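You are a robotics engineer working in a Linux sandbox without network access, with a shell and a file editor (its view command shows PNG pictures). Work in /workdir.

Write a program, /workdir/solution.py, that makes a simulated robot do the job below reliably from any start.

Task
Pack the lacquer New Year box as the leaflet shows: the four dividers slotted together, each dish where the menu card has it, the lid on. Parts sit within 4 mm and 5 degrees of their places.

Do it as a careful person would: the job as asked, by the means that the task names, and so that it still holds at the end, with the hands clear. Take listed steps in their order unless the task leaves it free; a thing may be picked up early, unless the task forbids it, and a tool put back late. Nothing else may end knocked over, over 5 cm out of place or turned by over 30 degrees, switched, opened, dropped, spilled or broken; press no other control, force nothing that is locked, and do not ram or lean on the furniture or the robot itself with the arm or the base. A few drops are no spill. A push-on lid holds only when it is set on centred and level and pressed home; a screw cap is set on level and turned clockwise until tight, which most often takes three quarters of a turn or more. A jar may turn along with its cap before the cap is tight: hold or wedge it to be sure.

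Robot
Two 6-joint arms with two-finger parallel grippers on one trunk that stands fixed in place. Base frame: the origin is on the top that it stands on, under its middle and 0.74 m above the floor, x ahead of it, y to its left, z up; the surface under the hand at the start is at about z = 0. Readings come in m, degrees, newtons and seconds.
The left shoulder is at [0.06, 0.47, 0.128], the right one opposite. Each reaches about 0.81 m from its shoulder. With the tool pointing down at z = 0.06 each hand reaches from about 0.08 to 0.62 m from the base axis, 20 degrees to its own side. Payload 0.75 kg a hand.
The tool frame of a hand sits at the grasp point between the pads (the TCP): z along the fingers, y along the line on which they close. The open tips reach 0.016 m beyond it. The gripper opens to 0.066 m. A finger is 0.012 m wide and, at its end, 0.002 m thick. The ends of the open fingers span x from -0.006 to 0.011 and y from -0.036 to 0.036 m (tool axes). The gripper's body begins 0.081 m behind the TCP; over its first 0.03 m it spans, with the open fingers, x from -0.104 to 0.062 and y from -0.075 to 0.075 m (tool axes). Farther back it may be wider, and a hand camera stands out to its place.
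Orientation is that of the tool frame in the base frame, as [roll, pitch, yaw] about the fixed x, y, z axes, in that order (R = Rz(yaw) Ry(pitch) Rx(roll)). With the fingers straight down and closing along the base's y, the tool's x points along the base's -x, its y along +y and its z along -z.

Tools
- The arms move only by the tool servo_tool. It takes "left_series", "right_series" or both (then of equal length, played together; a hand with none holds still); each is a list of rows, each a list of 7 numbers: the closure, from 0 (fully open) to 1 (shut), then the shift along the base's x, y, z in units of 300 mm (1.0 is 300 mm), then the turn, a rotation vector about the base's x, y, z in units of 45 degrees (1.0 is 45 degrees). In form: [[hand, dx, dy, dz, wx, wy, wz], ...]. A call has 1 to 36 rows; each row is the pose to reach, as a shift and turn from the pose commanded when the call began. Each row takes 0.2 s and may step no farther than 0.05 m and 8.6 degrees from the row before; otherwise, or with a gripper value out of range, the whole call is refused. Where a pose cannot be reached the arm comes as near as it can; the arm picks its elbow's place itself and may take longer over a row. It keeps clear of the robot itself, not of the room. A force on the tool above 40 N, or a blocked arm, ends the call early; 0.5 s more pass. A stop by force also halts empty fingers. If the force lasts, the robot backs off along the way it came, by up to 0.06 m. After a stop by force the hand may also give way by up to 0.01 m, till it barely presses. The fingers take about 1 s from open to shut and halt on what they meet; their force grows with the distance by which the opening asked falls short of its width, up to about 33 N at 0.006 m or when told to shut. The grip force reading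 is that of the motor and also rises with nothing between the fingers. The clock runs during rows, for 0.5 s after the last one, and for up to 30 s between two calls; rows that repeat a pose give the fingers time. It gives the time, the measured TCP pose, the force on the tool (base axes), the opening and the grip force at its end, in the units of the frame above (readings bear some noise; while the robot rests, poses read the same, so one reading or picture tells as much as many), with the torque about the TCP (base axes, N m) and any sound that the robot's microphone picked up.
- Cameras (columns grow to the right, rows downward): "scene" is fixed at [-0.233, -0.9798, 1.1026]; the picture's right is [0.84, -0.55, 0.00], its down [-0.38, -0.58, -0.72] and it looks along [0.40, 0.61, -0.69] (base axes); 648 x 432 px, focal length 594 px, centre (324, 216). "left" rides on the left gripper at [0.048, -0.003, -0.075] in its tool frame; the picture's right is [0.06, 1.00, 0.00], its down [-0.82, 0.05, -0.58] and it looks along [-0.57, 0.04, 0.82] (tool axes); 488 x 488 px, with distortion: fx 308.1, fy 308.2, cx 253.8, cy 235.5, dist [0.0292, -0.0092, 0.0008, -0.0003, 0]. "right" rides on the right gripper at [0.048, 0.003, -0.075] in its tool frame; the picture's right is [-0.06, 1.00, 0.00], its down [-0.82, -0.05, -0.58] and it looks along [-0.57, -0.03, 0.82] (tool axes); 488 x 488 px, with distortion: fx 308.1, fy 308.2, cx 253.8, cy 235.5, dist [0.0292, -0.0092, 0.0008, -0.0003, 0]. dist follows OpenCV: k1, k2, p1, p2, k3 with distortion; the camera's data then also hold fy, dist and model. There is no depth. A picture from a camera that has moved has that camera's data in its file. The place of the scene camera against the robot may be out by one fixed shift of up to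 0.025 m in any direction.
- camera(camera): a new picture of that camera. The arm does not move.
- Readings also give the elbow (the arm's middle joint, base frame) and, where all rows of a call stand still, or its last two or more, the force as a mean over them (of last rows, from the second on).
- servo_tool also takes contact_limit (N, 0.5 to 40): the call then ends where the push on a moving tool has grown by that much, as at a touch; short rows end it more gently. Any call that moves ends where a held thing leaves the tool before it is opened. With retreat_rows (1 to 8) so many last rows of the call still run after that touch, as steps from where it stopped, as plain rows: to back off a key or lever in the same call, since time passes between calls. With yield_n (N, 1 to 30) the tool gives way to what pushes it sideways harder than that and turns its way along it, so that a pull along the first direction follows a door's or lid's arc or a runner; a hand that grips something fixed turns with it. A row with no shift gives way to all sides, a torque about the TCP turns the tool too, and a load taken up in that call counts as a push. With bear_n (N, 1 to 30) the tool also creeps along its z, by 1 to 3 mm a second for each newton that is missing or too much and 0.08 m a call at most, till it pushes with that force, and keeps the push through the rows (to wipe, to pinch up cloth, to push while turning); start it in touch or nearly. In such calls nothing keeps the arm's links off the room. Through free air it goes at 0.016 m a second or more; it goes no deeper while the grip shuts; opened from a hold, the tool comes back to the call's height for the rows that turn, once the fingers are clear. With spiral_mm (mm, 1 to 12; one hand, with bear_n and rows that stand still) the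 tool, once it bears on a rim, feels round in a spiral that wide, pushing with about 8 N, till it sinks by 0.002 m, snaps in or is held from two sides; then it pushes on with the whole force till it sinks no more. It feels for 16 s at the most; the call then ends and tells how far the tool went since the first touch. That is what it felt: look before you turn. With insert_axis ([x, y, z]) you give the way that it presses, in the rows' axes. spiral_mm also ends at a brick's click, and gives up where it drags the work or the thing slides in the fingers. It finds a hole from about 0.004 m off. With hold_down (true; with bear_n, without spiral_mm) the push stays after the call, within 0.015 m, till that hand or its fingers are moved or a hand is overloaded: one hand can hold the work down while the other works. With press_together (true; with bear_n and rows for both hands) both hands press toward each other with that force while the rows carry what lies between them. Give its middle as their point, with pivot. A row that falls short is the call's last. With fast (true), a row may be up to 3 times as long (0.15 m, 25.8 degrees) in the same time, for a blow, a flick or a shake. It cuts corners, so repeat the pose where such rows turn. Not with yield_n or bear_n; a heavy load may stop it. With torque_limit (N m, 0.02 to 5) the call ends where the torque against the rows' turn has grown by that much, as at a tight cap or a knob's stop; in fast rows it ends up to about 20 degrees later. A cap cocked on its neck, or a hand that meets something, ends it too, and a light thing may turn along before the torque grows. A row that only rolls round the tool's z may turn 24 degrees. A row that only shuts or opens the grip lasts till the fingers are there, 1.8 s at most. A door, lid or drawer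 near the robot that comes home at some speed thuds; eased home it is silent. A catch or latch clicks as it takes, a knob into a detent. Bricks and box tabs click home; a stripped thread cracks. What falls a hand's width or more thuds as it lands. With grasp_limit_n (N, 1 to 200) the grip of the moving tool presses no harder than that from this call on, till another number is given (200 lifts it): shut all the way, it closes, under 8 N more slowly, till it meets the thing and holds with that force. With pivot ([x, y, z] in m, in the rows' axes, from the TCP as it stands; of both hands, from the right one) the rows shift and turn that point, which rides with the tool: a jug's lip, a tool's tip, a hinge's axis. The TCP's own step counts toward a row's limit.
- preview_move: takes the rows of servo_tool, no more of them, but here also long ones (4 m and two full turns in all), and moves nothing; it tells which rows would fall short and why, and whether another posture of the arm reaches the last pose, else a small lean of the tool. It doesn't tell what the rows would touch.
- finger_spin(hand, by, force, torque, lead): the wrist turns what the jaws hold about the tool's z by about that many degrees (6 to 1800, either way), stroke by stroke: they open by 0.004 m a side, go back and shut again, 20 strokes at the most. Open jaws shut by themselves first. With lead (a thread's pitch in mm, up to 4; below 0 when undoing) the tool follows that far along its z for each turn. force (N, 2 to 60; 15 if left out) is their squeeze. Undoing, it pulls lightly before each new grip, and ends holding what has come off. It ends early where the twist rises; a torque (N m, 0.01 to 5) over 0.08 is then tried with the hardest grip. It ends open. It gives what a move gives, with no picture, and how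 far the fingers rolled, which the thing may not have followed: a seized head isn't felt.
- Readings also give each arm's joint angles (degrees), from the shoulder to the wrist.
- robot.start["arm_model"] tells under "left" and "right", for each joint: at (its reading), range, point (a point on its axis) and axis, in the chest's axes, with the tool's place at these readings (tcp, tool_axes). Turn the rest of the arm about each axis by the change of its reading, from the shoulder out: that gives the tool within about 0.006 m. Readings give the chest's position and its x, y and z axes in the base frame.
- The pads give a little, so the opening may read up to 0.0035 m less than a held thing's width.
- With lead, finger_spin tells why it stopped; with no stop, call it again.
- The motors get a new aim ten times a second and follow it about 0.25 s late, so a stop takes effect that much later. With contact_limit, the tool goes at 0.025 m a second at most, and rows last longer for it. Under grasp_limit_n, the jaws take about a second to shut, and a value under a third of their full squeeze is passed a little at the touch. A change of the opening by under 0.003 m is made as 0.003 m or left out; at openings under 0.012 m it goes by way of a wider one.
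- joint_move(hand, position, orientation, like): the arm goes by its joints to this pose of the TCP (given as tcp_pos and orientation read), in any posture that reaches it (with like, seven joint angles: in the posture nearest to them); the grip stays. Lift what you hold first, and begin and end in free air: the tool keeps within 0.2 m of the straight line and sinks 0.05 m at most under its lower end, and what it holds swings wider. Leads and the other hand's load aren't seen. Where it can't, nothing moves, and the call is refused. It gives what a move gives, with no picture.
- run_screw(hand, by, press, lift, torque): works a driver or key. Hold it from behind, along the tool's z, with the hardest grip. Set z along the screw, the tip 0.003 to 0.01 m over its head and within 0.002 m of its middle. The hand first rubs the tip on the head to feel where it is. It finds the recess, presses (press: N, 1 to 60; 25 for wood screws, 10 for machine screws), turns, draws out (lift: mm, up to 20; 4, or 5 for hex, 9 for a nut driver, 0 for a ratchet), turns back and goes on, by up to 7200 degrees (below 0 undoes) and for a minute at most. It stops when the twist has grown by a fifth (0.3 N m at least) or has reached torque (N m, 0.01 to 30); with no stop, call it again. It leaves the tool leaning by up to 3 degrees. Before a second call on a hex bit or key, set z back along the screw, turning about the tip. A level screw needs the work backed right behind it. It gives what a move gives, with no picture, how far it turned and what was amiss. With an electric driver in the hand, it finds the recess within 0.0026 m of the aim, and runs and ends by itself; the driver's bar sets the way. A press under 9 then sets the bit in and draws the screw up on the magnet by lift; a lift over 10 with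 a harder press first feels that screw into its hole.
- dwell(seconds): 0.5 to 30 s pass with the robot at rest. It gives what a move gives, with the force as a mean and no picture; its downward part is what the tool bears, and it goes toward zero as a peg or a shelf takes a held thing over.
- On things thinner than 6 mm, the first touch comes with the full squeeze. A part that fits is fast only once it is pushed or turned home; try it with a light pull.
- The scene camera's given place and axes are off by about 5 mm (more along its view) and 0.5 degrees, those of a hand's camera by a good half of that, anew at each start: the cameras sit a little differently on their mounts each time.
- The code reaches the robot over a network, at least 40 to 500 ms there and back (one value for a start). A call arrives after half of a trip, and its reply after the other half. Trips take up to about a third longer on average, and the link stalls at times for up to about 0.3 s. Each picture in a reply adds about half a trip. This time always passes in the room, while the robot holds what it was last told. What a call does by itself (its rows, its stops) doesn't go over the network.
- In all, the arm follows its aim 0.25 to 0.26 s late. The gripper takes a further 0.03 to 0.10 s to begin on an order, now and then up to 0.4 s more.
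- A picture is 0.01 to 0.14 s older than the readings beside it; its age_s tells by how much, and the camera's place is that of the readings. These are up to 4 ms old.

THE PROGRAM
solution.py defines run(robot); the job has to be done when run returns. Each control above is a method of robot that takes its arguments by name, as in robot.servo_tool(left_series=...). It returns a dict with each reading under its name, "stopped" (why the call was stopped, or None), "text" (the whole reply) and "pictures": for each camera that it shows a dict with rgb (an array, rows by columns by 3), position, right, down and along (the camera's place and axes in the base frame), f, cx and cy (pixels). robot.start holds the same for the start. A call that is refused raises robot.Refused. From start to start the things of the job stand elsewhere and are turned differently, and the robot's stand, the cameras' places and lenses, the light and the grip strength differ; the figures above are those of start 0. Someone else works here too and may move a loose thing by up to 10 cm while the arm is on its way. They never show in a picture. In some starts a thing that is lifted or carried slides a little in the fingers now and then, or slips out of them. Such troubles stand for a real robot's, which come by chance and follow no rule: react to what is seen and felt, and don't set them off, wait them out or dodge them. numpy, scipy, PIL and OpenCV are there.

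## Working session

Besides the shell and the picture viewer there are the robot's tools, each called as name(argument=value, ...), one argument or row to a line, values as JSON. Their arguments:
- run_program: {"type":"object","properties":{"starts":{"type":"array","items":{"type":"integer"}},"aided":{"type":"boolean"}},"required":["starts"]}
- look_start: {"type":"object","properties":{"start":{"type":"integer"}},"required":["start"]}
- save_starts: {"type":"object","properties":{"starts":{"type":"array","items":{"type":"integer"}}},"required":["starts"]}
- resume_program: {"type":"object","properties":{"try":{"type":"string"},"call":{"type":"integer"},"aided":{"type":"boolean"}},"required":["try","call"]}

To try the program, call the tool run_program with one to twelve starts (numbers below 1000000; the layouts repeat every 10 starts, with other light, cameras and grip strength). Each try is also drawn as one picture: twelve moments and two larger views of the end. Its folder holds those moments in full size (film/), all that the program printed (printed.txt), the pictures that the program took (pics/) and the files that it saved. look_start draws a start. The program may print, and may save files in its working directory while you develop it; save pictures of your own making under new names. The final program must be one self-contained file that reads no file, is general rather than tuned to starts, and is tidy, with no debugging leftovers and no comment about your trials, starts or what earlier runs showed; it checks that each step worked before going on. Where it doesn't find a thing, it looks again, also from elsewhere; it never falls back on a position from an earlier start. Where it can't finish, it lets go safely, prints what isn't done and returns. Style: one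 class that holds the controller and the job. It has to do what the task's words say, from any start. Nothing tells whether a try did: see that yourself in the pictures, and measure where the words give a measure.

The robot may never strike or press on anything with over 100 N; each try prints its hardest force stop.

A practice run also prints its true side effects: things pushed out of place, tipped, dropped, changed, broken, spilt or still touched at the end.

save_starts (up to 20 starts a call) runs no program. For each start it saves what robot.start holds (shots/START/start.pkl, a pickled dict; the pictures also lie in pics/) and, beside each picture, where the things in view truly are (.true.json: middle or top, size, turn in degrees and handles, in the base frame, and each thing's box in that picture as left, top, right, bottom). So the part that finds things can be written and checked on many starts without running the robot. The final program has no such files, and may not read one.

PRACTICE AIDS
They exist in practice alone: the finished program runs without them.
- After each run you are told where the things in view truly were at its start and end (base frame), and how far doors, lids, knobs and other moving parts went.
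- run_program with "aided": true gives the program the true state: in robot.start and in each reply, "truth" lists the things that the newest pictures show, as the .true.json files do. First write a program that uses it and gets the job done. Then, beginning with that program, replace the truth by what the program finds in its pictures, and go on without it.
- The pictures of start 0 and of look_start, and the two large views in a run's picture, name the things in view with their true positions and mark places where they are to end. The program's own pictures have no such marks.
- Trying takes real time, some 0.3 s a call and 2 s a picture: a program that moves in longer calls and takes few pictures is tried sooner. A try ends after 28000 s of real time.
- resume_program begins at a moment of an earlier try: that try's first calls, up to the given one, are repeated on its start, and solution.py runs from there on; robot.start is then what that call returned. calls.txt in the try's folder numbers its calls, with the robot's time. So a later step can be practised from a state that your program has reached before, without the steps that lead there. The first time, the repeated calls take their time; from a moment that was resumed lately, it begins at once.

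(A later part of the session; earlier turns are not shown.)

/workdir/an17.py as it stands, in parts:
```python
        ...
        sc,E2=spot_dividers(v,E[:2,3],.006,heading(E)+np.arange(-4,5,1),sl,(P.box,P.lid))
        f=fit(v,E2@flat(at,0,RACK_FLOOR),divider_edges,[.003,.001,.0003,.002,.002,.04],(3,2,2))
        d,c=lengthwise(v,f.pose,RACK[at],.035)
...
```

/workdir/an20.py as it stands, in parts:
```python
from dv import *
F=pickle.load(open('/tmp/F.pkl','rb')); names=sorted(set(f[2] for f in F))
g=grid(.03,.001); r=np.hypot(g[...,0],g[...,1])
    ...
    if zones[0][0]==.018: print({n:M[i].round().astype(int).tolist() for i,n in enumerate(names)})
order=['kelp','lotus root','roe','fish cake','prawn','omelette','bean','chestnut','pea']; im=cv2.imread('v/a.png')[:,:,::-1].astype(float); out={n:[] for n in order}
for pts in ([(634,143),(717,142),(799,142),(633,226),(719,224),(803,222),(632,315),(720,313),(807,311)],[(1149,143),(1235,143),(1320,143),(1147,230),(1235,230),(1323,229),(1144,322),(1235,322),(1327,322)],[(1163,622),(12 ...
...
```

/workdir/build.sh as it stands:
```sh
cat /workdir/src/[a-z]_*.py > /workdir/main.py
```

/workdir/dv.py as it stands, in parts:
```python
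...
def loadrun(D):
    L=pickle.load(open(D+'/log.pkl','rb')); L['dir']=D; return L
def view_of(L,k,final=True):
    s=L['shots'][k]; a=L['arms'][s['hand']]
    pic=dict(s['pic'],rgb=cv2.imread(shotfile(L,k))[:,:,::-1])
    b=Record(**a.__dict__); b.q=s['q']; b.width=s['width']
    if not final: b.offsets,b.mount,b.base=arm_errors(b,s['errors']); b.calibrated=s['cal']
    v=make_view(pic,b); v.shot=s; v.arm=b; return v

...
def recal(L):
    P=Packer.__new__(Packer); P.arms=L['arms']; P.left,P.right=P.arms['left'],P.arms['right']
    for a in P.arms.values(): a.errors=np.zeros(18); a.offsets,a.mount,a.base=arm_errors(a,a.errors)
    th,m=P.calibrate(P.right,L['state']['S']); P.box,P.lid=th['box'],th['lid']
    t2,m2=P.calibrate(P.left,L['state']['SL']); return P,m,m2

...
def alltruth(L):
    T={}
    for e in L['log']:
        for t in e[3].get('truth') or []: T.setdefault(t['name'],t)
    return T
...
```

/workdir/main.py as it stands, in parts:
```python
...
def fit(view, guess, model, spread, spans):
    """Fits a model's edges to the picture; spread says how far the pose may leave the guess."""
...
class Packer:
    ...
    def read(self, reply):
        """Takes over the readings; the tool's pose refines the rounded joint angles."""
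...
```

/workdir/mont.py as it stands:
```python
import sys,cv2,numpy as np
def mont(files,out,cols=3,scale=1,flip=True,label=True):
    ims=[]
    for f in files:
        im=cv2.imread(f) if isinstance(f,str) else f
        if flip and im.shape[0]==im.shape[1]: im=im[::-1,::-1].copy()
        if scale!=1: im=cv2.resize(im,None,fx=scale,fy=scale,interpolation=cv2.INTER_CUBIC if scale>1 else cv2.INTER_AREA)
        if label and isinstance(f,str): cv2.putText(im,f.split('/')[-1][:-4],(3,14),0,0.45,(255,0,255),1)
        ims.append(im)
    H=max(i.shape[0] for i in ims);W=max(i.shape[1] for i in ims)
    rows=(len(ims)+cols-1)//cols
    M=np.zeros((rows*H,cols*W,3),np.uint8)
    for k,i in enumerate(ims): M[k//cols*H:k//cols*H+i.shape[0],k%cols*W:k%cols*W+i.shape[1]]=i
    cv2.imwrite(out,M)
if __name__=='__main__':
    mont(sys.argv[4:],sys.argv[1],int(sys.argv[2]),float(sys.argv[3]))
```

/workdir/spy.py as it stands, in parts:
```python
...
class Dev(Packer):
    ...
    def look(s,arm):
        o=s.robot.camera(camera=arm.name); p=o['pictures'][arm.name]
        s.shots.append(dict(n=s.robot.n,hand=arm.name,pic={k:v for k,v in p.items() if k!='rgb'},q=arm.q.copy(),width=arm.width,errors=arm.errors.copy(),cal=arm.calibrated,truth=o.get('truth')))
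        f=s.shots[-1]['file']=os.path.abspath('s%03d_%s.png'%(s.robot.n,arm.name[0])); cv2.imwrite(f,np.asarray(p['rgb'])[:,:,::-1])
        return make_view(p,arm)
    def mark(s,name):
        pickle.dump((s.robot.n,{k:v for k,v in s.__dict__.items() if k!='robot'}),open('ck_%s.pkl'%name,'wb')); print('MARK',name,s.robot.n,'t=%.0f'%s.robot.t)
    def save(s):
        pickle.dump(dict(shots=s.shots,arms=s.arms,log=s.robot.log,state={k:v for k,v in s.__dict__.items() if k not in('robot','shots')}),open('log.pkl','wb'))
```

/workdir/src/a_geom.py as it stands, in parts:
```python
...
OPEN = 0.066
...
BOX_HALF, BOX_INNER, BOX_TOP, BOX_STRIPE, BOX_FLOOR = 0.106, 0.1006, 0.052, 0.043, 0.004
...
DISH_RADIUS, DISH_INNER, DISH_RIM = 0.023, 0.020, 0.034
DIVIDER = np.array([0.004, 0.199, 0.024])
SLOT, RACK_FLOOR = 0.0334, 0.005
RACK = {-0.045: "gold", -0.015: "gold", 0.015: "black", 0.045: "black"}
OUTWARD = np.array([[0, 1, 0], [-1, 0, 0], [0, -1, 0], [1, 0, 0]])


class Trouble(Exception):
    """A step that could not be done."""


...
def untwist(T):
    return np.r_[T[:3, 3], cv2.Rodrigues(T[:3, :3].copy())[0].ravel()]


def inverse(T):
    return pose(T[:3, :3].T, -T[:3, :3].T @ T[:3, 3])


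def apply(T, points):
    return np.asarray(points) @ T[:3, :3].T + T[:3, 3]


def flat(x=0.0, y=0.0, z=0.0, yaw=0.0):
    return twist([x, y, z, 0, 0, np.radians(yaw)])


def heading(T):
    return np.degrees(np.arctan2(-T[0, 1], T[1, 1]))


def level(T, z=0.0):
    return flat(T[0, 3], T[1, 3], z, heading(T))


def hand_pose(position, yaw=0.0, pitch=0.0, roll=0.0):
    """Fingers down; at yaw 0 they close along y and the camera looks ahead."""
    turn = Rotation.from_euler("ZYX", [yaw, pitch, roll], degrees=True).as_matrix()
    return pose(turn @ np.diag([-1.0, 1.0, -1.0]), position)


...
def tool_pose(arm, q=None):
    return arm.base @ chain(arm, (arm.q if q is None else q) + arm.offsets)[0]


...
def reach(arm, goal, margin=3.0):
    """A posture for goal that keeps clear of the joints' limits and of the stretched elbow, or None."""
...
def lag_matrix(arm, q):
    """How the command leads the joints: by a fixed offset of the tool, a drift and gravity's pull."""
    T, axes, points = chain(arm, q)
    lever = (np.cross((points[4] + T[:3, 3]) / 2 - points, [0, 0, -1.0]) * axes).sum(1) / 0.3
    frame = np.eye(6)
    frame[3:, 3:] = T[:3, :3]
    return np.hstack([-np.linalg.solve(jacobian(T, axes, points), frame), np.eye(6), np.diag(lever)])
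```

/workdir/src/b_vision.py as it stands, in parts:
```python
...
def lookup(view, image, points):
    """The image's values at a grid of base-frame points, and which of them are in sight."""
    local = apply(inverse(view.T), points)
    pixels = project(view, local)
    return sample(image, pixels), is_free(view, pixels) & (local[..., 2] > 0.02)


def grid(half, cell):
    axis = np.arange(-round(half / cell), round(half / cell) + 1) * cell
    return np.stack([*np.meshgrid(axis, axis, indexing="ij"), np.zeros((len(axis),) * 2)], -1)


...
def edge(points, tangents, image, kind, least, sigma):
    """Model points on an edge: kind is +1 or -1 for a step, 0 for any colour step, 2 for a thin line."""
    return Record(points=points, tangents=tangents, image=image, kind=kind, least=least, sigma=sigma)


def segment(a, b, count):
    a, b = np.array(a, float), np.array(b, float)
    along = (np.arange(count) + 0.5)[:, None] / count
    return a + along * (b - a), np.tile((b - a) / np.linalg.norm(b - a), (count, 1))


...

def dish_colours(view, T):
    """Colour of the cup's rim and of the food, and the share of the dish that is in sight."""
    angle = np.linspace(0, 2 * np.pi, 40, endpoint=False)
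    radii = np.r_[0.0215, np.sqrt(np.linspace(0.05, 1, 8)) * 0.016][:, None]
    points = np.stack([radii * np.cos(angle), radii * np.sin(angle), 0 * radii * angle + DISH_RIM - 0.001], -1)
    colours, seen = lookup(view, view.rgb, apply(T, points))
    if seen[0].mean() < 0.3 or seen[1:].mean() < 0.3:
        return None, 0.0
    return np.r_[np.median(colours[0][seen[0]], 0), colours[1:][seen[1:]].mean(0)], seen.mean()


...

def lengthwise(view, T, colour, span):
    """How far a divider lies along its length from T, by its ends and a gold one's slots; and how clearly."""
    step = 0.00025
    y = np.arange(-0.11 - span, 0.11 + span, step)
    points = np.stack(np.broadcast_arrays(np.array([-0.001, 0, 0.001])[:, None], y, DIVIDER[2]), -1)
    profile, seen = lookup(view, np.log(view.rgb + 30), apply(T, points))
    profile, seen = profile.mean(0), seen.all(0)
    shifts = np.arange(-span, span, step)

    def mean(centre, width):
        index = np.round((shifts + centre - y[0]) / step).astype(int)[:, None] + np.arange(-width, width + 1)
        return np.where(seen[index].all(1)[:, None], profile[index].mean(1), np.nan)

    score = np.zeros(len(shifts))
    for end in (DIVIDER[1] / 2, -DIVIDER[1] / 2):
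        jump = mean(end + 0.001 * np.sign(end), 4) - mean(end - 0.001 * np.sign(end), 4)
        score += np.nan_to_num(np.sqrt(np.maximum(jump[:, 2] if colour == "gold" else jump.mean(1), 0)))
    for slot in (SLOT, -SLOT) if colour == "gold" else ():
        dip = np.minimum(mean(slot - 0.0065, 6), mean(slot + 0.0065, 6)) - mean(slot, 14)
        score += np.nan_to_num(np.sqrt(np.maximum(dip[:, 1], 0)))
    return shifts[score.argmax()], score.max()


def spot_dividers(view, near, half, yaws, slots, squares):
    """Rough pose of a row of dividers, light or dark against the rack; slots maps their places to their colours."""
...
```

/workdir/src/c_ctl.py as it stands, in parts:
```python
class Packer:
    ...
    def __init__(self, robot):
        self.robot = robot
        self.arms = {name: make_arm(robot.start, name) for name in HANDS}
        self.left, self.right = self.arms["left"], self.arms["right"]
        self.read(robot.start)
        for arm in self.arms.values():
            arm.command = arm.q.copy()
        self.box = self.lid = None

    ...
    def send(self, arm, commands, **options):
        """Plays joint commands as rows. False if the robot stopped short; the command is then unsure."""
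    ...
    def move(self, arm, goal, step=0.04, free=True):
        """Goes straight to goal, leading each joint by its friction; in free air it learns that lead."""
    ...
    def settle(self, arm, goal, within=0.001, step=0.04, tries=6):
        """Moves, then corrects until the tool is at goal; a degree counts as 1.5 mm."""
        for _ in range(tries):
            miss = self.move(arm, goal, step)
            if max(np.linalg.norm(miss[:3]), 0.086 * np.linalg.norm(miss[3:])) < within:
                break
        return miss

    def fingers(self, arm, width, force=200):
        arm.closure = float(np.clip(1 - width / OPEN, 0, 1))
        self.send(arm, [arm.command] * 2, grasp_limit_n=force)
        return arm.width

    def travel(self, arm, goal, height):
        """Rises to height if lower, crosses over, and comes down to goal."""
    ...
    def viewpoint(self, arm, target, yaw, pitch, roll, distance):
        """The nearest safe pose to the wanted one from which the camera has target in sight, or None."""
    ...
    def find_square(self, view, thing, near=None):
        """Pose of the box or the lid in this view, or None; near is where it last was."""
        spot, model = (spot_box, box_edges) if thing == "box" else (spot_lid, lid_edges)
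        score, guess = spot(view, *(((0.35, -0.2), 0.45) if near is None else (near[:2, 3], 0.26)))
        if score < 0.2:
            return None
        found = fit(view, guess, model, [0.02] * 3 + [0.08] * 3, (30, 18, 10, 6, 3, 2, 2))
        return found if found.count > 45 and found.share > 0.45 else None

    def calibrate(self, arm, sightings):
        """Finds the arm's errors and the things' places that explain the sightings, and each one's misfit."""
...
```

```bash
cd /workdir; python3 - <<'E'
from dv import *
F=pickle.load(open('/tmp/F.pkl','rb')); names=sorted(set(f[2] for f in F))
g=grid(.03,.001); r=np.hypot(g[...,0],g[...,1]); zones=[(.0205,.0225),(.0165,.02),(0,.015)]
def feats(im): return np.concatenate([np.exp(np.log(im[(r>=a)&(r<b)][:,::-1]+20.).mean(0))-20 for a,b in zones])
card={'kelp':[112,101,35,31,34,30],'lotus root':[103,58,31,109,109,100],'roe':[72,79,84,114,46,32],'fish cake':[33,64,40,108,58,80],'prawn':[29,78,86,110,57,39],'omelette':[51,38,73,109,97,42],'bean':[108,110,114,26,25,28],'chestnut':[29,40,78,101,77,27],'pea':[109,75,92,51,80,36]}
t='# A dish from above: the colours of its rim, of the shaded ring inside that, and of the food.\nDISHES = {\n'
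for n in names: t+='    "%s": %s,\n'%(n,np.median([feats(f[5]) for f in F if f[2]==n and not (n=='pea' and f[3][3]>f[3][4])],0).round().astype(int).tolist())
t+='}\n# Its disc on the menu card: the colours of the ring and of the spot, in percent of the card\'s.\nDISCS = {\n'+''.join('    "%s": %s,\n'%(n,card[n]) for n in names)+'}\n'
s=open('src/a_geom.py').read()
s=s.replace('\n\nclass Trouble',t+'\n\nclass Trouble').replace("SLOT, RACK_FLOOR = 0.0334, 0.005","SLOT, CELL, RACK_FLOOR = 0.0334, 0.0672, 0.005")
open('src/a_geom.py','w').write(s)
s=open('src/b_vision.py').read()
i=s.index('def dish_colours'); j=s.index('def lengthwise')
s=s[:i]+'''def dish_kinds(view, T):
    """How unlike each kind of dish the thing at T looks, or None if too little of it is in sight."""
    angle = np.linspace(0, 2 * np.pi, 48, endpoint=False)
    zones = ([0.021, 0.022], [0.017, 0.0183, 0.0195], np.sqrt(np.linspace(0.06, 0.94, 8)) * 0.015)
    colours = []
    for radii in zones:
        x, y = np.outer(radii, np.cos(angle)), np.outer(radii, np.sin(angle))
        values, seen = lookup(view, view.rgb, apply(T, np.stack([x, y, 0 * x + DISH_RIM], -1)))
        if seen.mean() < 0.7:
            return None
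        colours.append(np.log(np.maximum(values[seen], 0) + 20).mean(0))
    difference = np.array(colours) - np.log(np.reshape(list(DISHES.values()), (-1, 3, 3)) + 20)
    lightness = difference.mean(2, keepdims=True)
    exposure = lightness.mean(1, keepdims=True)
    parts = (difference - lightness) / 0.1, (lightness - exposure) / 0.25, exposure / 0.35
    return np.sqrt(sum((part ** 2).sum((1, 2)) for part in parts))


def read_menu(view, y):
    """The dishes' names, row by row from the card's top left, or None; the card stands about at y."""
    for depth in (0.6, 0.64, 0.56, 0.69):
        down, right, _ = np.moveaxis(grid(0.24, 0.002), -1, 0)
        image, seen = lookup(view, view.rgb, np.stack([depth - 0.45 * down, y - right, 0.1 - 0.89 * down], -1))
        image, radius = np.log(np.maximum(image, 0) + 20), np.linalg.norm(grid(0.024, 0.002), axis=2)

        def mean(values, low, high):
            kernel = np.float32((radius >= low) & (radius < high))
            return cv2.filter2D(np.float32(values), -1, kernel / kernel.sum())

        ring, card = mean(image, 0.01, 0.0155), mean(image, 0.0205, 0.0245)
        uneven = (mean(image ** 2, 0.01, 0.0155) - ring ** 2).sum(2) + 5 * (1 - mean(seen, 0, 0.0245))
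        colours = np.dstack([ring - card, mean(image, 0, 0.005) - card])
        spots = []
        for disc in DISCS.values():
            unlike = ((colours - np.log(np.array(disc) / 100)) ** 2).sum(2) + 3 * uneven
            spots.append([*np.unravel_index(unlike.argmin(), unlike.shape), unlike.min()])
        spots = np.array(spots)
        rows = np.argsort(spots[:, 0]).reshape(3, 3)
        order = np.concatenate([row[np.argsort(spots[row, 1])] for row in rows])
        lattice = np.array([[1, row, column, row * column] for row in range(3) for column in range(3)])
        steps = np.linalg.lstsq(lattice, spots[order, :2], rcond=None)[0]
        if spots[:, 2].max() < 0.5 and abs(lattice @ steps - spots[order, :2]).max() < 3 and steps[1, 0] > 20:
            return [list(DISCS)[k] for k in order]
    return None


def divider_edges(colour):
    """The model of a divider's top face; the divider stands along y with its foot at the origin."""
    x, y, z = DIVIDER * [0.5, 0.5, 1]

    def model(view, eye, span):
        image = view.rgb[..., 1] if colour == "gold" else -view.rgb[..., 0]
        return [edge(*segment([side * x, side * (end - 1) * y / 2, z], [side * x, side * (end + 1) * y / 2, z], 20),
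                     image, 1, 8, 0.4) for side in (1, -1) for end in (1, -1)]

    return model


'''+s[j:]
open('src/b_vision.py','w').write(s)
E
sh build.sh; sed -i 's/,divider_edges,/,divider_edges(RACK[at]),/' an17.py; python3 an17.py; python3 - <<'E'
from dv import *
for D in sorted(glob.glob('runs/009_*')):
    L=loadrun(D); P,_,_=recal(L); n=len([s for s in L['shots'] if s['hand']=='right'])
    print([read_menu(view_of(L,k),P.lid[1,3]) for k in (n-7,n-6)])
    T=alltruth(L); t=T['divider rack']; D0=flat(*t['centre'][:2],0,t['yaw']+90)@flat(-.045)
    q=reach(P.right,hand_pose([*D0[:2,3],.027],heading(D0)+90)); print(None if q is None else np.degrees(q))
print(np.degrees(P.right.limits))
E
```

```text
runs/009_start20 0.60 [-0.63  0.24  0.12]
     0.60 0 0.00 0.23 [-0.62 -6.36  0.12]     0.49 67 0.84 1.81 [ 0.75 -0.09  0.01]     0.47 30 0.38 1.65 [ 0.4   0.39 -0.43]     0.73 53 0.66 1.62 [ 0.44 -0.23  0.04]     0.73 49 0.61 1.58 [ 0.61 -0.17  0.05]
runs/009_start21 0.68 [ 0.02 -1.21 -0.71]
     0.70 47 0.59 2.04 [ 0.03  0.31 -0.04]     0.53 74 0.93 2.03 [ 0.18  0.56 -0.06]     0.51 26 0.33 1.70 [-0.79  0.37  1.  ]     0.76 66 0.82 1.64 [ 0.01  0.08 -0.03]     0.78 61 0.76 1.74 [0.2  0.23 0.01]
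runs/009_start23 0.59 [ 0.41  2.83 -1.  ]
     0.69 61 0.76 1.24 [ 0.18 -2.15  0.41]     0.52 72 0.90 1.36 [-0.42 -1.1   0.35]     0.47 64 0.80 1.47 [-0.33 -0.34  0.32]     0.63 36 0.45 1.24 [-1.21 -1.09 -0.34]     0.70 53 0.66 1.63 [-0.09 -1.1   0.36]
runs/009_start24 0.54 [-0.16  4.06 -2.33]
     0.66 41 0.51 1.21 [-0.51 -1.15 -0.56]     0.21 0 0.00 0.09 [ -1.19 -13.93  -0.33]     0.24 8 0.35 0.32 [-1.57  8.41 -0.47]     0.58 61 0.95 0.70 [-0.72 -0.47 -0.56]     0.62 19 0.28 0.77 [-1.64 -0.89 -1.3 ]
runs/009_start26 0.61 [-1.11  3.38 -2.11]
     0.63 38 0.47 1.16 [ 0.72  0.15 -0.04]     0.45 72 0.90 1.49 [ 0.09  1.97 -0.57]     0.44 65 0.81 1.69 [ 0.34  1.66 -0.58]     0.78 54 0.68 1.53 [-0.1   0.32 -0.51]     0.81 54 0.68 1.61 [ 0.07 -0.01 -0.47]
runs/009_start28 0.42 [-0.82 27.02 -1.46]
     0.47 44 0.67 1.20 [-0.08 -0.05  0.49]     0.38 67 0.84 1.76 [-0.43  0.03  0.21]     0.29 54 0.68 1.85 [-0.01  0.22  0.25]     0.52 23 0.29 0.92 [-2.39 -0.08 -1.2 ]     0.54 18 0.23 0.83 [-2.64 -0.34 -1.58]
[None, ['kelp', 'lotus root', 'roe', 'fish cake', 'prawn', 'omelette', 'bean', 'chestnut', 'pea']]
[ 70.32 -19.98 153.2   -3.37  45.81 -43.85]
[['kelp', 'lotus root', 'roe', 'fish cake', 'prawn', 'omelette', 'bean', 'chestnut', 'pea'], ['kelp', 'lotus root', 'roe', 'fish cake', 'prawn', 'omelette', 'bean', 'chestnut', 'pea']]
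[ 18.   -26.08 157.32  -2.95  49.91 -61.92]
[['kelp', 'lotus root', 'roe', 'fish cake', 'prawn', 'omelette', 'bean', 'chestnut', 'pea'], ['kelp', 'lotus root', 'roe', 'fish cake', 'prawn', 'omelette', 'bean', 'chestnut', 'pea']]
[ 11.53 -27.92 158.12  -0.53  48.81 -90.65]
[None, ['kelp', 'lotus root', 'roe', 'fish cake', 'prawn', 'omelette', 'bean', 'chestnut', 'pea']]
[ 10.44 -29.01 159.32  -4.41  50.42 -89.59]
[None, ['kelp', 'lotus root', 'roe', 'fish cake', 'prawn', 'omelette', 'bean', 'chestnut', 'pea']]
[ 17.86 -23.36 155.22   0.5   47.8  -73.96]
[['kelp', 'lotus root', 'roe', 'fish cake', 'prawn', 'omelette', 'bean', 'chestnut', 'pea'], ['kelp', 'lotus root', 'roe', 'fish cake', 'prawn', 'omelette', 'bean', 'chestnut', 'pea']]
[-14.14 -27.57 158.66  -5.55  49.69 -85.73]
[[-175.  175.]
 [-104.   70.]
 [   2.  178.]
 [-175.  175.]
 [-105.  126.]
 [-175.  175.]]
```

```bash
cd /workdir; python3 - <<'E'
s=open('src/c_ctl.py').read()
s=s.replace('''        score, guess = spot(view, *(((0.35, -0.2), 0.45) if near is None else (near[:2, 3], 0.26)))
''','''        score, guess = spot(view, *(((0.35, -0.2), 0.5) if near is None else (near[:2, 3], 0.27)))
''')
s+='''
    def inspect(self, arm, target, angles):
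        """A picture of target from (yaw, pitch, roll, distance), or None if there is no such viewpoint."""
        goal = self.viewpoint(arm, np.r_[target[:2], 0.03], *angles)
        if goal is None:
            return None
        self.travel(arm, goal, 0.12)
        return self.look(arm)

    def park(self, arm):
        self.travel(arm, hand_pose([0.25, 0.33, 0.22] if arm is self.left else [0.3, -0.36, 0.2]), 0.13)

    def survey_right(self):
        """Finds the box and the lid, and calibrates the right arm on them."""
        arm, sightings, things = self.right, [], {}
        for thing, searches, angles in (
                ("box", [(0.35, -0.17), (0.35, -0.35), (0.33, 0.0)],
                 [(100, 25, 0, 0.24), (130, 5, -10, 0.24), (50, -5, 12, 0.24), (-40, 15, -10, 0.22)]),
                ("lid", [(0.45, -0.45), (0.35, -0.55), (0.45, -0.25)],
                 [(65, 15, 10, 0.22), (45, 0, -12, 0.2), (0, 25, 0, 0.2), (-35, 0, 12, 0.22), (-65, 10, -8, 0.22)])):
            pending = [(place, (yaw, 12, 0, 0.3)) for yaw in (0, 45, -30) for place in searches]
            while pending:
                place, angle = pending.pop(0)
                view = self.inspect(arm, things[thing][:2, 3] if place is None else place, angle)
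                found = view and self.find_square(view, thing, things.get(thing))
                if found:
                    if thing not in things:
                        pending = [(None, angle) for angle in angles]
                    sightings.append((thing, found))
                    things, misfits = self.calibrate(arm, sightings)
                    arm.calibrated = len(sightings) >= 4
            if thing not in things:
                raise Trouble("the %s was not found" % thing)
        self.box, self.lid = things["box"], things["lid"]
        return misfits

    def survey_menu(self):
        for aside in (0.02, 0.08, -0.04, 0.15, -0.1, 0.25):
            for x, z, pitch in ((0.35, 0.16, -20), (0.39, 0.18, -25)):
                self.travel(self.right, hand_pose([x, self.lid[1, 3] + aside, z], 0, pitch), 0.12)
                self.menu = read_menu(self.look(self.right), self.lid[1, 3] + aside)
                if self.menu:
                    return
        raise Trouble("the menu card could not be read")

    def track(self, view, thing):
        """Checks the place of the box or the lid in a view and updates it; False if it is not seen there."""
        model = box_edges if thing == "box" else lid_edges
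        found = fit(view, getattr(self, thing), model, PLANAR, (6, 3, 2, 2))
        if found.count < 30 or found.share < 0.5:
            return False
        setattr(self, thing, level(found.pose))
        return found

    # ------------------------------------------------------------ the dividers

    def find_divider(self, view, guess, colour):
        model = divider_edges(colour)
        found = fit(view, guess, model, [0.004, 0.001, 0.0002, 0.002, 0.002, 0.05], (8, 5, 3))
        shift, clarity = lengthwise(view, found.pose, colour, 0.035)
        found = fit(view, found.pose @ flat(0, shift), model, [0.002, 0.0001, 0.0002, 0.002, 0.002, 0.02], (2, 2))
        self.note("divider", found.count, found.share, shift, clarity, untwist(inverse(guess) @ found.pose) * 1e3)
        return level(found.pose, guess[2, 3]) if found.count > 35 and clarity > 0.9 else None

    def find_rack(self, slots):
        """Looks for the row of dividers that are still in the rack."""
        for place, yaw in (((0.23, -0.41), 90), ((0.23, -0.33), 50), ((0.25, -0.52), 90), ((0.23, -0.41), 0)):
            view = self.inspect(self.right, place, (yaw, 20, 0, 0.28))
            if view:
                score, rack = spot_dividers(view, place, 0.2, range(-180, 180, 3), slots, (self.box, self.lid))
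                self.note("rack", score, rack[:2, 3], heading(rack))
                if score > 0.33:
                    return rack
        raise Trouble("the dividers were not found")

    def along(self, T):
        """The hand's yaw, of the two along a divider at T, that suits the wrist better."""
        return min((heading(T) + 90, heading(T) - 90), key=lambda yaw: abs((yaw - 30 + 180) % 360 - 180))

    def take_divider(self, slots):
        """Takes the first of the dividers that are left; gives its pose in the tool's frame."""
        arm, (at, colour) = self.right, next(iter(slots.items()))
        for _ in range(5):
            if self.rack is None:
                self.rack = self.find_rack(slots)
            divider = self.rack @ flat(at, 0, RACK_FLOOR)
            above = hand_pose([0, 0, 0], self.along(divider), 28)
            above[:3, 3] = divider[:3, 3] + [0, 0, 0.235] - above[:3, :3] @ arm.mount[:3, 3]
            self.travel(arm, above, 0.12)
            divider = self.find_divider(self.look(arm), divider, colour)
            if divider is None:
                self.rack = None
                continue
            self.rack = divider @ flat(-at, 0, -RACK_FLOOR)
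            grip = hand_pose(divider[:3, 3] + [0, 0, 0.022], self.along(divider)) @ flat(-0.004)
            self.fingers(arm, 0.02)
            self.move(arm, flat(z=0.045) @ grip)
            self.settle(arm, flat(z=0.025) @ grip)
            self.look(arm)
            self.note("grip", self.settle(arm, grip, 0.0008, 0.01) * 1e3)
            held = inverse(tool_pose(arm)) @ divider
            held[1, 3] = 0
            width = self.fingers(arm, 0)
            self.note("width", width)
            self.move(arm, flat(z=0.025) @ grip, 0.01)
            self.move(arm, flat(z=0.07) @ grip)
            if arm.width > 0.0015:
                return held
            self.fingers(arm, OPEN)
        raise Trouble("a %s divider could not be taken" % colour)

    def relax(self, arm):
        """Takes the strain off the joints where they are."""
        self.send(arm, [arm.q + lag_matrix(arm, arm.q) @ arm.lag[:18]] * 2)

    def set_divider(self, held, seat):
        """Lowers a held divider into the box askew, so that its ends clear the walls, then squares and seats it."""
        arm = self.right
        if abs((heading(self.box @ seat @ inverse(held)) + 180 - 30 + 180) % 360 - 180) > 90:
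            seat = seat @ flat(yaw=180)

        def goal(height, askew=0.0):
            return self.box @ seat @ flat(z=height, yaw=askew) @ inverse(held)

        self.travel(arm, goal(0.065, 15), 0.095)
        view = self.look(arm)
        before = self.box
        found = self.track(view, "box")
        self.note("box", found and (found.count, found.share), untwist(inverse(before) @ self.box) * 1e3)
        self.note("hover", self.settle(arm, goal(0.055, 15)) * 1e3)
        self.note("low", self.settle(arm, goal(0.03, 15), 0.0007, 0.01) * 1e3)
        self.note("square", self.move(arm, goal(0.029), 0.01, free=False) * 1e3)
        self.note("square", self.move(arm, goal(0.028), 0.01, free=False) * 1e3)
        self.look(arm)
        for height in (0.018, 0.008, -0.003, -0.008):
            self.note("down", height, self.move(arm, goal(height), 0.005, free=False) * 1e3)
        self.note("seated", untwist(inverse(self.box @ seat) @ tool_pose(arm) @ held) * 1e3)
        self.look(arm)
        self.relax(arm)
        self.fingers(arm, 0.016)
        self.move(arm, flat(z=0.08) @ tool_pose(arm), 0.02)
        self.fingers(arm, OPEN)

    def note(self, *what):
        pass
'''
s=s.replace("self.box = self.lid = None","self.box = self.lid = self.rack = self.menu = None")
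open('src/c_ctl.py','w').write(s)
s=open('src/a_geom.py').read()
s=s.replace("OUTWARD =","""SEATS = [(SLOT, 0, BOX_FLOOR, 0), (-SLOT, 0, BOX_FLOOR, 0), (0, SLOT, BOX_FLOOR, 90), (0, -SLOT, BOX_FLOOR, 90)]
PLANAR = [0.003, 0.003, 0.0004, 0.002, 0.002, 0.02]
OUTWARD =""")
open('src/a_geom.py','w').write(s)
s=open('spy.py').read()
s=s.replace("    def mark(","    def note(s,*w): print(s.robot.n,*[round(float(x),4) if isinstance(x,(float,np.floating)) else x for x in w])\n    def mark(")
s+='''
def cal(a): return 'dq %s mount %s base %s'%(np.degrees(a.offsets),a.errors[6:12]*U,a.errors[12:]*U)
def show_truth(s,*keys):
    B=s.robot.truth.get('lacquer box')
    for t in s.robot.seen:
        if any(k in t['name'] for k in keys):
            T=inverse(flat(*B['centre'][:2],0,B['yaw']+90))@flat(*t['centre'],t['yaw']+90); print('   TRUE',t['name'],T[:3,3]*1e3,round(heading(T)),'tilt',t['tilt'],t['foot_top_z'])
    print('   TRUE box',B['centre'],B['yaw'])
'''
open('spy.py','w').write(s)
E
sh build.sh; cat > solution.py <<'E'
import sys; sys.path.insert(0,'/workdir')
from spy import *
def job(s):
    s.park(s.left); print(s.survey_right(),cal(s.right)); s.survey_menu(); print(s.menu); s.mark('survey')
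    slots=dict(RACK)
    for k,seat in enumerate(SEATS):
        held=s.take_divider(slots); slots.pop(next(iter(slots))); s.look(s.right); show_truth(s,'divider')
        s.set_divider(held,flat(*seat))
        v=s.inspect(s.right,s.box[:2,3],(heading(s.box)+45,5,0,.24)); b=s.box; s.track(v,'box'); print('box moved',untwist(inverse(b)@s.box)*U); show_truth(s,'divider'); s.mark('div%d'%k)
def run(robot):
    sys.stdout=open('out.txt','w',buffering=1); s=Dev(robot)
    try: job(s)
    finally: s.save()
E
```

```text
(no output)
```

run_program(
  starts=[22],
  aided=true,
)

```text
start 22: the program crashed; ended at 162 s after 136 calls; force stops 0; side effects: none; picture: runs/010_start22/film.png
truly, at the start (base frame, m): lacquer box middle [0.387, -0.134, 0.026], turned -78.0 degrees; gold divider middle [0.188, -0.426, 0.017], turned -95.0 degrees; black divider middle [0.248, -0.431, 0.017], turned -95.0 degrees; gold divider middle [0.218, -0.429, 0.017], turned -95.0 degrees; black divider middle [0.278, -0.434, 0.017], turned -95.0 degrees; bean dish middle [0.34, 0.034, 0.019], turned -101.0 degrees; chestnut dish middle [0.25, 0.229, 0.019], turned -88.0 degrees; pea dish middle [0.448, 0.12, 0.019], turned -26.0 degrees; fish cake dish middle [0.213, 0.04, 0.019], turned 4.0 degrees; prawn dish middle [0.423, 0.214, 0.019], turned 81.0 degrees; omelette dish middle [0.18, 0.113, 0.019], turned 77.0 degrees; kelp dish middle [0.48, 0.041, 0.019], turned 141.0 degrees; lotus root dish middle [0.341, 0.214, 0.019], turned -145.0 degrees; roe dish middle [0.318, 0.119, 0.019], turned -142.0 degrees; lacquer lid middle [0.445, -0.441, 0.018], turned -89.0 degrees; leaflet middle [0.641, -0.054, 0.133], turned -91.0 degrees
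truly, at the end (base frame, m): lacquer box middle [0.387, -0.134, 0.026], turned -78.0 degrees; gold divider middle [0.188, -0.426, 0.017], turned -95.0 degrees; black divider middle [0.248, -0.431, 0.017], turned -95.0 degrees; gold divider middle [0.218, -0.429, 0.017], turned -95.0 degrees; black divider middle [0.278, -0.434, 0.017], turned -95.0 degrees; bean dish middle [0.34, 0.034, 0.019], turned -101.0 degrees; chestnut dish middle [0.25, 0.229, 0.019], turned -88.0 degrees; pea dish middle [0.448, 0.12, 0.019], turned -26.0 degrees; fish cake dish middle [0.213, 0.04, 0.019], turned 4.0 degrees; prawn dish middle [0.423, 0.214, 0.019], turned 81.0 degrees; omelette dish middle [0.18, 0.113, 0.019], turned 77.0 degrees; kelp dish middle [0.48, 0.041, 0.019], turned 141.0 degrees; lotus root dish middle [0.341, 0.214, 0.019], turned -145.0 degrees; roe dish middle [0.318, 0.119, 0.019], turned -142.0 degrees; lacquer lid middle [0.445, -0.441, 0.018], turned -89.0 degrees; divider rack middle [0.233, -0.43, 0.008], turned -95.0 degrees
Traceback (most recent call last):
  File "solution.py", line 12, in run
    try: job(s)
         ~~~^^^
  File "solution.py", line 7, in job
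    held=s.take_divider(slots); slots.pop(next(iter(slots))); s.look(s.right); show_truth(s,'divider')
  File "/workdir/main.py", line 778, in take_divider
    raise Trouble("a %s divider could not be taken" % colour)
main.Trouble: a gold divider could not be taken
```

```bash
cd /workdir; cat runs/010*/out.txt | cut -c1-200
```

```text
[2.66 3.46 1.54 3.61 1.83 5.25 1.85 1.52 1.55 1.49 4.65] dq [-0.    0.37 -0.34 -0.79 -1.35 -6.6 ] mount [-1.12 -0.53  2.73  0.26  0.13 -0.03] base [-0.   -0.    1.37  0.04 -0.1  -0.  ]
['kelp', 'lotus root', 'roe', 'fish cake', 'prawn', 'omelette', 'bean', 'chestnut', 'pea']
MARK survey 25 t=48
27 rack 0.6078 [ 0.24 -0.43] -6.0
29 divider 71 0.8875 -0.0015 1.9492 [-0.61 -1.5   0.01 -0.   -0.   21.06]
NOTE 31 None ["right hand out of reach, approached as far as the arm can: row 6 (row 6: the arm would meet the robot's body; short by 0.005 m and 2.0 degrees)"]
NOTE 32 None ["right hand out of reach, approached as far as the arm can: row 1 (row 1: the arm would meet the robot's body; short by 0.02 m and 1.0 degrees)"]
NOTE 33 None ["right hand out of reach, approached as far as the arm can: row 1 (row 1: the arm would meet the robot's body; short by 0.018 m and 1.0 degrees)"]
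NOTE 34 None ["right hand out of reach, approached as far as the arm can: row 1 (row 1: the arm would meet the robot's body; short by 0.019 m and 1.0 degrees)"]
NOTE 35 None ["right hand out of reach, approached as far as the arm can: row 1 (row 1: the arm would meet the robot's body; short by 0.019 m and 1.0 degrees)"]
NOTE 36 None ["right hand out of reach, approached as far as the arm can: row 1 (row 1: the arm would meet the robot's body; short by 0.018 m and 1.0 degrees)"]
NOTE 37 None ["right hand out of reach, approached as far as the arm can: row 1 (row 1: the arm would meet the robot's body; short by 0.019 m and 1.0 degrees)"]
NOTE 39 None ["right hand out of reach, approached as far as the arm can: row 1 (row 1: the arm would meet the robot's body; short by 0.005 m and 1.0 degrees)"]
NOTE 40 None ["right hand out of reach, approached as far as the arm can: row 1 (row 1: the arm would meet the robot's body; short by 0.005 m and 1.0 degrees)"]
NOTE 41 None ["right hand out of reach, approached as far as the arm can: row 1 (row 1: the arm would meet the robot's body; short by 0.006 m and 1.0 degrees)"]
NOTE 42 None ["right hand out of reach, approached as far as the arm can: row 1 (row 1: the arm would meet the robot's body; short by 0.006 m and 1.0 degrees)"]
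NOTE 43 None ["right hand out of reach, approached as far as the arm can: row 1 (row 1: the arm would meet the robot's body; short by 0.006 m and 1.0 degrees)"]
NOTE 44 None ["right hand out of reach, approached as far as the arm can: row 1 (row 1: the arm would meet the robot's body; short by 0.006 m and 1.0 degrees)"]
44 grip [  0.35  -0.23 -53.63  46.49 -22.58  -1.25]
45 width 0.0
NOTE 46 None ["right hand out of reach, approached as far as the arm can: row 5 (row 5: the arm would meet the robot's body; short by 0.004 m and 0.0 degrees)"]
51 divider 67 0.8375 -0.0002 1.9927 [-0.06 -0.25  0.01 -0.01  0.    0.23]
NOTE 53 None ["right hand out of reach, approached as far as the arm can: row 6 (row 6: the arm would meet the robot's body; short by 0.005 m and 2.0 degrees)"]
NOTE 54 None ["right hand out of reach, approached as far as the arm can: row 1 (row 1: the arm would meet the robot's body; short by 0.018 m and 1.0 degrees)"]
NOTE 55 None ["right hand out of reach, approached as far as the arm can: row 1 (row 1: the arm would meet the robot's body; short by 0.018 m and 1.0 degrees)"]
NOTE 56 None ["right hand out of reach, approached as far as the arm can: row 1 (row 1: the arm would meet the robot's body; short by 0.018 m and 1.0 degrees)"]
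NOTE 57 None ["right hand out of reach, approached as far as the arm can: row 1 (row 1: the arm would meet the robot's body; short by 0.019 m and 1.0 degrees)"]
NOTE 58 None ["right hand out of reach, approached as far as the arm can: row 1 (row 1: the arm would meet the robot's body; short by 0.018 m and 1.0 degrees)"]
NOTE 59 None ["right hand out of reach, approached as far as the arm can: row 1 (row 1: the arm would meet the robot's body; short by 0.019 m and 1.0 degrees)"]
NOTE 61 None ["right hand out of reach, approached as far as the arm can: row 1 (row 1: the arm would meet the robot's body; short by 0.005 m and 1.0 degrees)"]
NOTE 62 None ["right hand out of reach, approached as far as the arm can: row 1 (row 1: the arm would meet the robot's body; short by 0.006 m and 1.0 degrees)"]
NOTE 63 None ["right hand out of reach, approached as far as the arm can: row 1 (row 1: the arm would meet the robot's body; short by 0.005 m and 1.0 degrees)"]
NOTE 64 None ["right hand out of reach, approached as far as the arm can: row 1 (row 1: the arm would meet the robot's body; short by 0.006 m and 1.0 degrees)"]
NOTE 65 None ["right hand out of reach, approached as far as the arm can: row 1 (row 1: the arm would meet the robot's body; short by 0.006 m and 1.0 degrees)"]
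NOTE 66 None ["right hand out of reach, approached as far as the arm can: row 1 (row 1: the arm would meet the robot's body; short by 0.005 m and 1.0 degrees)"]
66 grip [  0.21  -0.65 -53.23  49.24 -34.04  -5.89]
67 width 0.0
NOTE 68 None ["right hand out of reach, approached as far as the arm can: row 5 (row 5: the arm would meet the robot's body; short by 0.004 m and 0.0 degrees)"]
73 divider 74 0.925 0.0003 1.9896 [ 0.04  0.25  0.01 -0.01  0.   -0.9 ]
NOTE 75 None ["right hand out of reach, approached as far as the arm can: row 7 (row 7: the arm would meet the robot's body; short by 0.005 m and 2.0 degrees)"]
NOTE 76 None ["right hand out of reach, approached as far as the arm can: row 1 (row 1: the arm would meet the robot's body; short by 0.017 m and 1.0 degrees)"]
NOTE 77 None ["right hand out of reach, approached as far as the arm can: row 1 (row 1: the arm would meet the robot's body; short by 0.017 m and 1.0 degrees)"]
NOTE 78 None ["right hand out of reach, approached as far as the arm can: row 1 (row 1: the arm would meet the robot's body; short by 0.017 m and 1.0 degrees)"]
NOTE 79 None ["right hand out of reach, approached as far as the arm can: row 1 (row 1: the arm would meet the robot's body; short by 0.017 m and 1.0 degrees)"]
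NOTE 80 None ["right hand out of reach, approached as far as the arm can: row 1 (row 1: the arm would meet the robot's body; short by 0.018 m and 1.0 degrees)"]
NOTE 81 None ["right hand out of reach, approached as far as the arm can: row 1 (row 1: the arm would meet the robot's body; short by 0.017 m and 1.0 degrees)"]
NOTE 83 None ["right hand out of reach, approached as far as the arm can: row 1 (row 1: the arm would meet the robot's body; short by 0.006 m and 1.0 degrees)"]
NOTE 84 None ["right hand out of reach, approached as far as the arm can: row 1 (row 1: the arm would meet the robot's body; short by 0.005 m and 1.0 degrees)"]
NOTE 85 None ["right hand out of reach, approached as far as the arm can: row 1 (row 1: the arm would meet the robot's body; short by 0.005 m and 1.0 degrees)"]
NOTE 86 None ["right hand out of reach, approached as far as the arm can: row 1 (row 1: the arm would meet the robot's body; short by 0.005 m and 1.0 degrees)"]
NOTE 87 None ["right hand out of reach, approached as far as the arm can: row 1 (row 1: the arm would meet the robot's body; short by 0.005 m and 1.0 degrees)"]
NOTE 88 None ["right hand out of reach, approached as far as the arm can: row 1 (row 1: the arm would meet the robot's body; short by 0.005 m and 1.0 degrees)"]
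88 grip [ -0.65  -2.36 -50.46  24.12 -16.17  -1.96]
89 width 0.0
NOTE 90 None ["right hand out of reach, approached as far as the arm can: row 5 (row 5: the arm would meet the robot's body; short by 0.007 m and 0.0 degrees)"]
95 divider 72 0.9 -0.0002 1.909 [-0.18 -0.25  0.01 -0.   -0.    0.74]
NOTE 97 None ["right hand out of reach, approached as far as the arm can: row 6 (row 6: the arm would meet the robot's body; short by 0.004 m and 1.0 degrees)"]
NOTE 98 None ["right hand out of reach, approached as far as the arm can: row 1 (row 1: the arm would meet the robot's body; short by 0.018 m and 1.0 degrees)"]
NOTE 99 None ["right hand out of reach, approached as far as the arm can: row 1 (row 1: the arm would meet the robot's body; short by 0.02 m and 1.0 degrees)"]
NOTE 100 None ["right hand out of reach, approached as far as the arm can: row 1 (row 1: the arm would meet the robot's body; short by 0.017 m and 1.0 degrees)"]
NOTE 101 None ["right hand out of reach, approached as far as the arm can: row 1 (row 1: the arm would meet the robot's body; short by 0.018 m and 1.0 degrees)"]
NOTE 102 None ["right hand out of reach, approached as far as the arm can: row 1 (row 1: the arm would meet the robot's body; short by 0.019 m and 1.0 degrees)"]
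NOTE 103 None ["right hand out of reach, approached as far as the arm can: row 1 (row 1: the arm would meet the robot's body; short by 0.017 m and 1.0 degrees)"]
NOTE 105 None ["right hand out of reach, approached as far as the arm can: row 1 (row 1: the arm would meet the robot's body; short by 0.005 m and 1.0 degrees)"]
NOTE 106 None ["right hand out of reach, approached as far as the arm can: row 1 (row 1: the arm would meet the robot's body; short by 0.005 m and 1.0 degrees)"]
NOTE 107 None ["right hand out of reach, approached as far as the arm can: row 1 (row 1: the arm would meet the robot's body; short by 0.006 m and 1.0 degrees)"]
NOTE 108 None ["right hand out of reach, approached as far as the arm can: row 1 (row 1: the arm would meet the robot's body; short by 0.005 m and 1.0 degrees)"]
NOTE 109 None ["right hand out of reach, approached as far as the arm can: row 1 (row 1: the arm would meet the robot's body; short by 0.005 m and 1.0 degrees)"]
NOTE 110 None ["right hand out of reach, approached as far as the arm can: row 1 (row 1: the arm would meet the robot's body; short by 0.005 m and 1.0 degrees)"]
110 grip [ -0.19  -0.49 -52.93  39.38 -15.54  -7.32]
111 width 0.0
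NOTE 112 None ["right hand out of reach, approached as far as the arm can: row 5 (row 5: the arm would meet the robot's body; short by 0.006 m and 1.0 degrees)"]
117 divider 71 0.8875 0.0003 2.0197 [ 0.27  0.25  0.01 -0.    0.   -0.45]
NOTE 119 None ["right hand out of reach, approached as far as the arm can: row 7 (row 7: the arm would meet the robot's body; short by 0.007 m and 2.0 degrees)"]
NOTE 120 None ["right hand out of reach, approached as far as the arm can: row 1 (row 1: the arm would meet the robot's body; short by 0.019 m and 1.0 degrees)"]
NOTE 121 None ["right hand out of reach, approached as far as the arm can: row 1 (row 1: the arm would meet the robot's body; short by 0.018 m and 1.0 degrees)"]
NOTE 122 None ["right hand out of reach, approached as far as the arm can: row 1 (row 1: the arm would meet the robot's body; short by 0.018 m and 1.0 degrees)"]
NOTE 123 None ["right hand out of reach, approached as far as the arm can: row 1 (row 1: the arm would meet the robot's body; short by 0.017 m and 1.0 degrees)"]
NOTE 124 None ["right hand out of reach, approached as far as the arm can: row 1 (row 1: the arm would meet the robot's body; short by 0.016 m and 1.0 degrees)"]
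NOTE 125 None ["right hand out of reach, approached as far as the arm can: row 1 (row 1: the arm would meet the robot's body; short by 0.018 m and 1.0 degrees)"]
NOTE 127 None ["right hand out of reach, approached as far as the arm can: row 1 (row 1: the arm would meet the robot's body; short by 0.006 m and 1.0 degrees)"]
NOTE 128 None ["right hand out of reach, approached as far as the arm can: row 1 (row 1: the arm would meet the robot's body; short by 0.005 m and 1.0 degrees)"]
NOTE 129 None ["right hand out of reach, approached as far as the arm can: row 1 (row 1: the arm would meet the robot's body; short by 0.005 m and 1.0 degrees)"]
NOTE 130 None ["right hand out of reach, approached as far as the arm can: row 1 (row 1: the arm would meet the robot's body; short by 0.006 m and 1.0 degrees)"]
NOTE 131 None ["right hand out of reach, approached as far as the arm can: row 1 (row 1: the arm would meet the robot's body; short by 0.005 m and 1.0 degrees)"]
NOTE 132 None ["right hand out of reach, approached as far as the arm can: row 1 (row 1: the arm would meet the robot's body; short by 0.005 m and 1.0 degrees)"]
132 grip [ -1.69   2.27 -51.11  25.76 -18.13  -4.18]
133 width 0.0
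NOTE 134 None ["right hand out of reach, approached as far as the arm can: row 4 (row 4: the arm would meet the robot's body; short by 0.005 m and 0.0 degrees)"]
```

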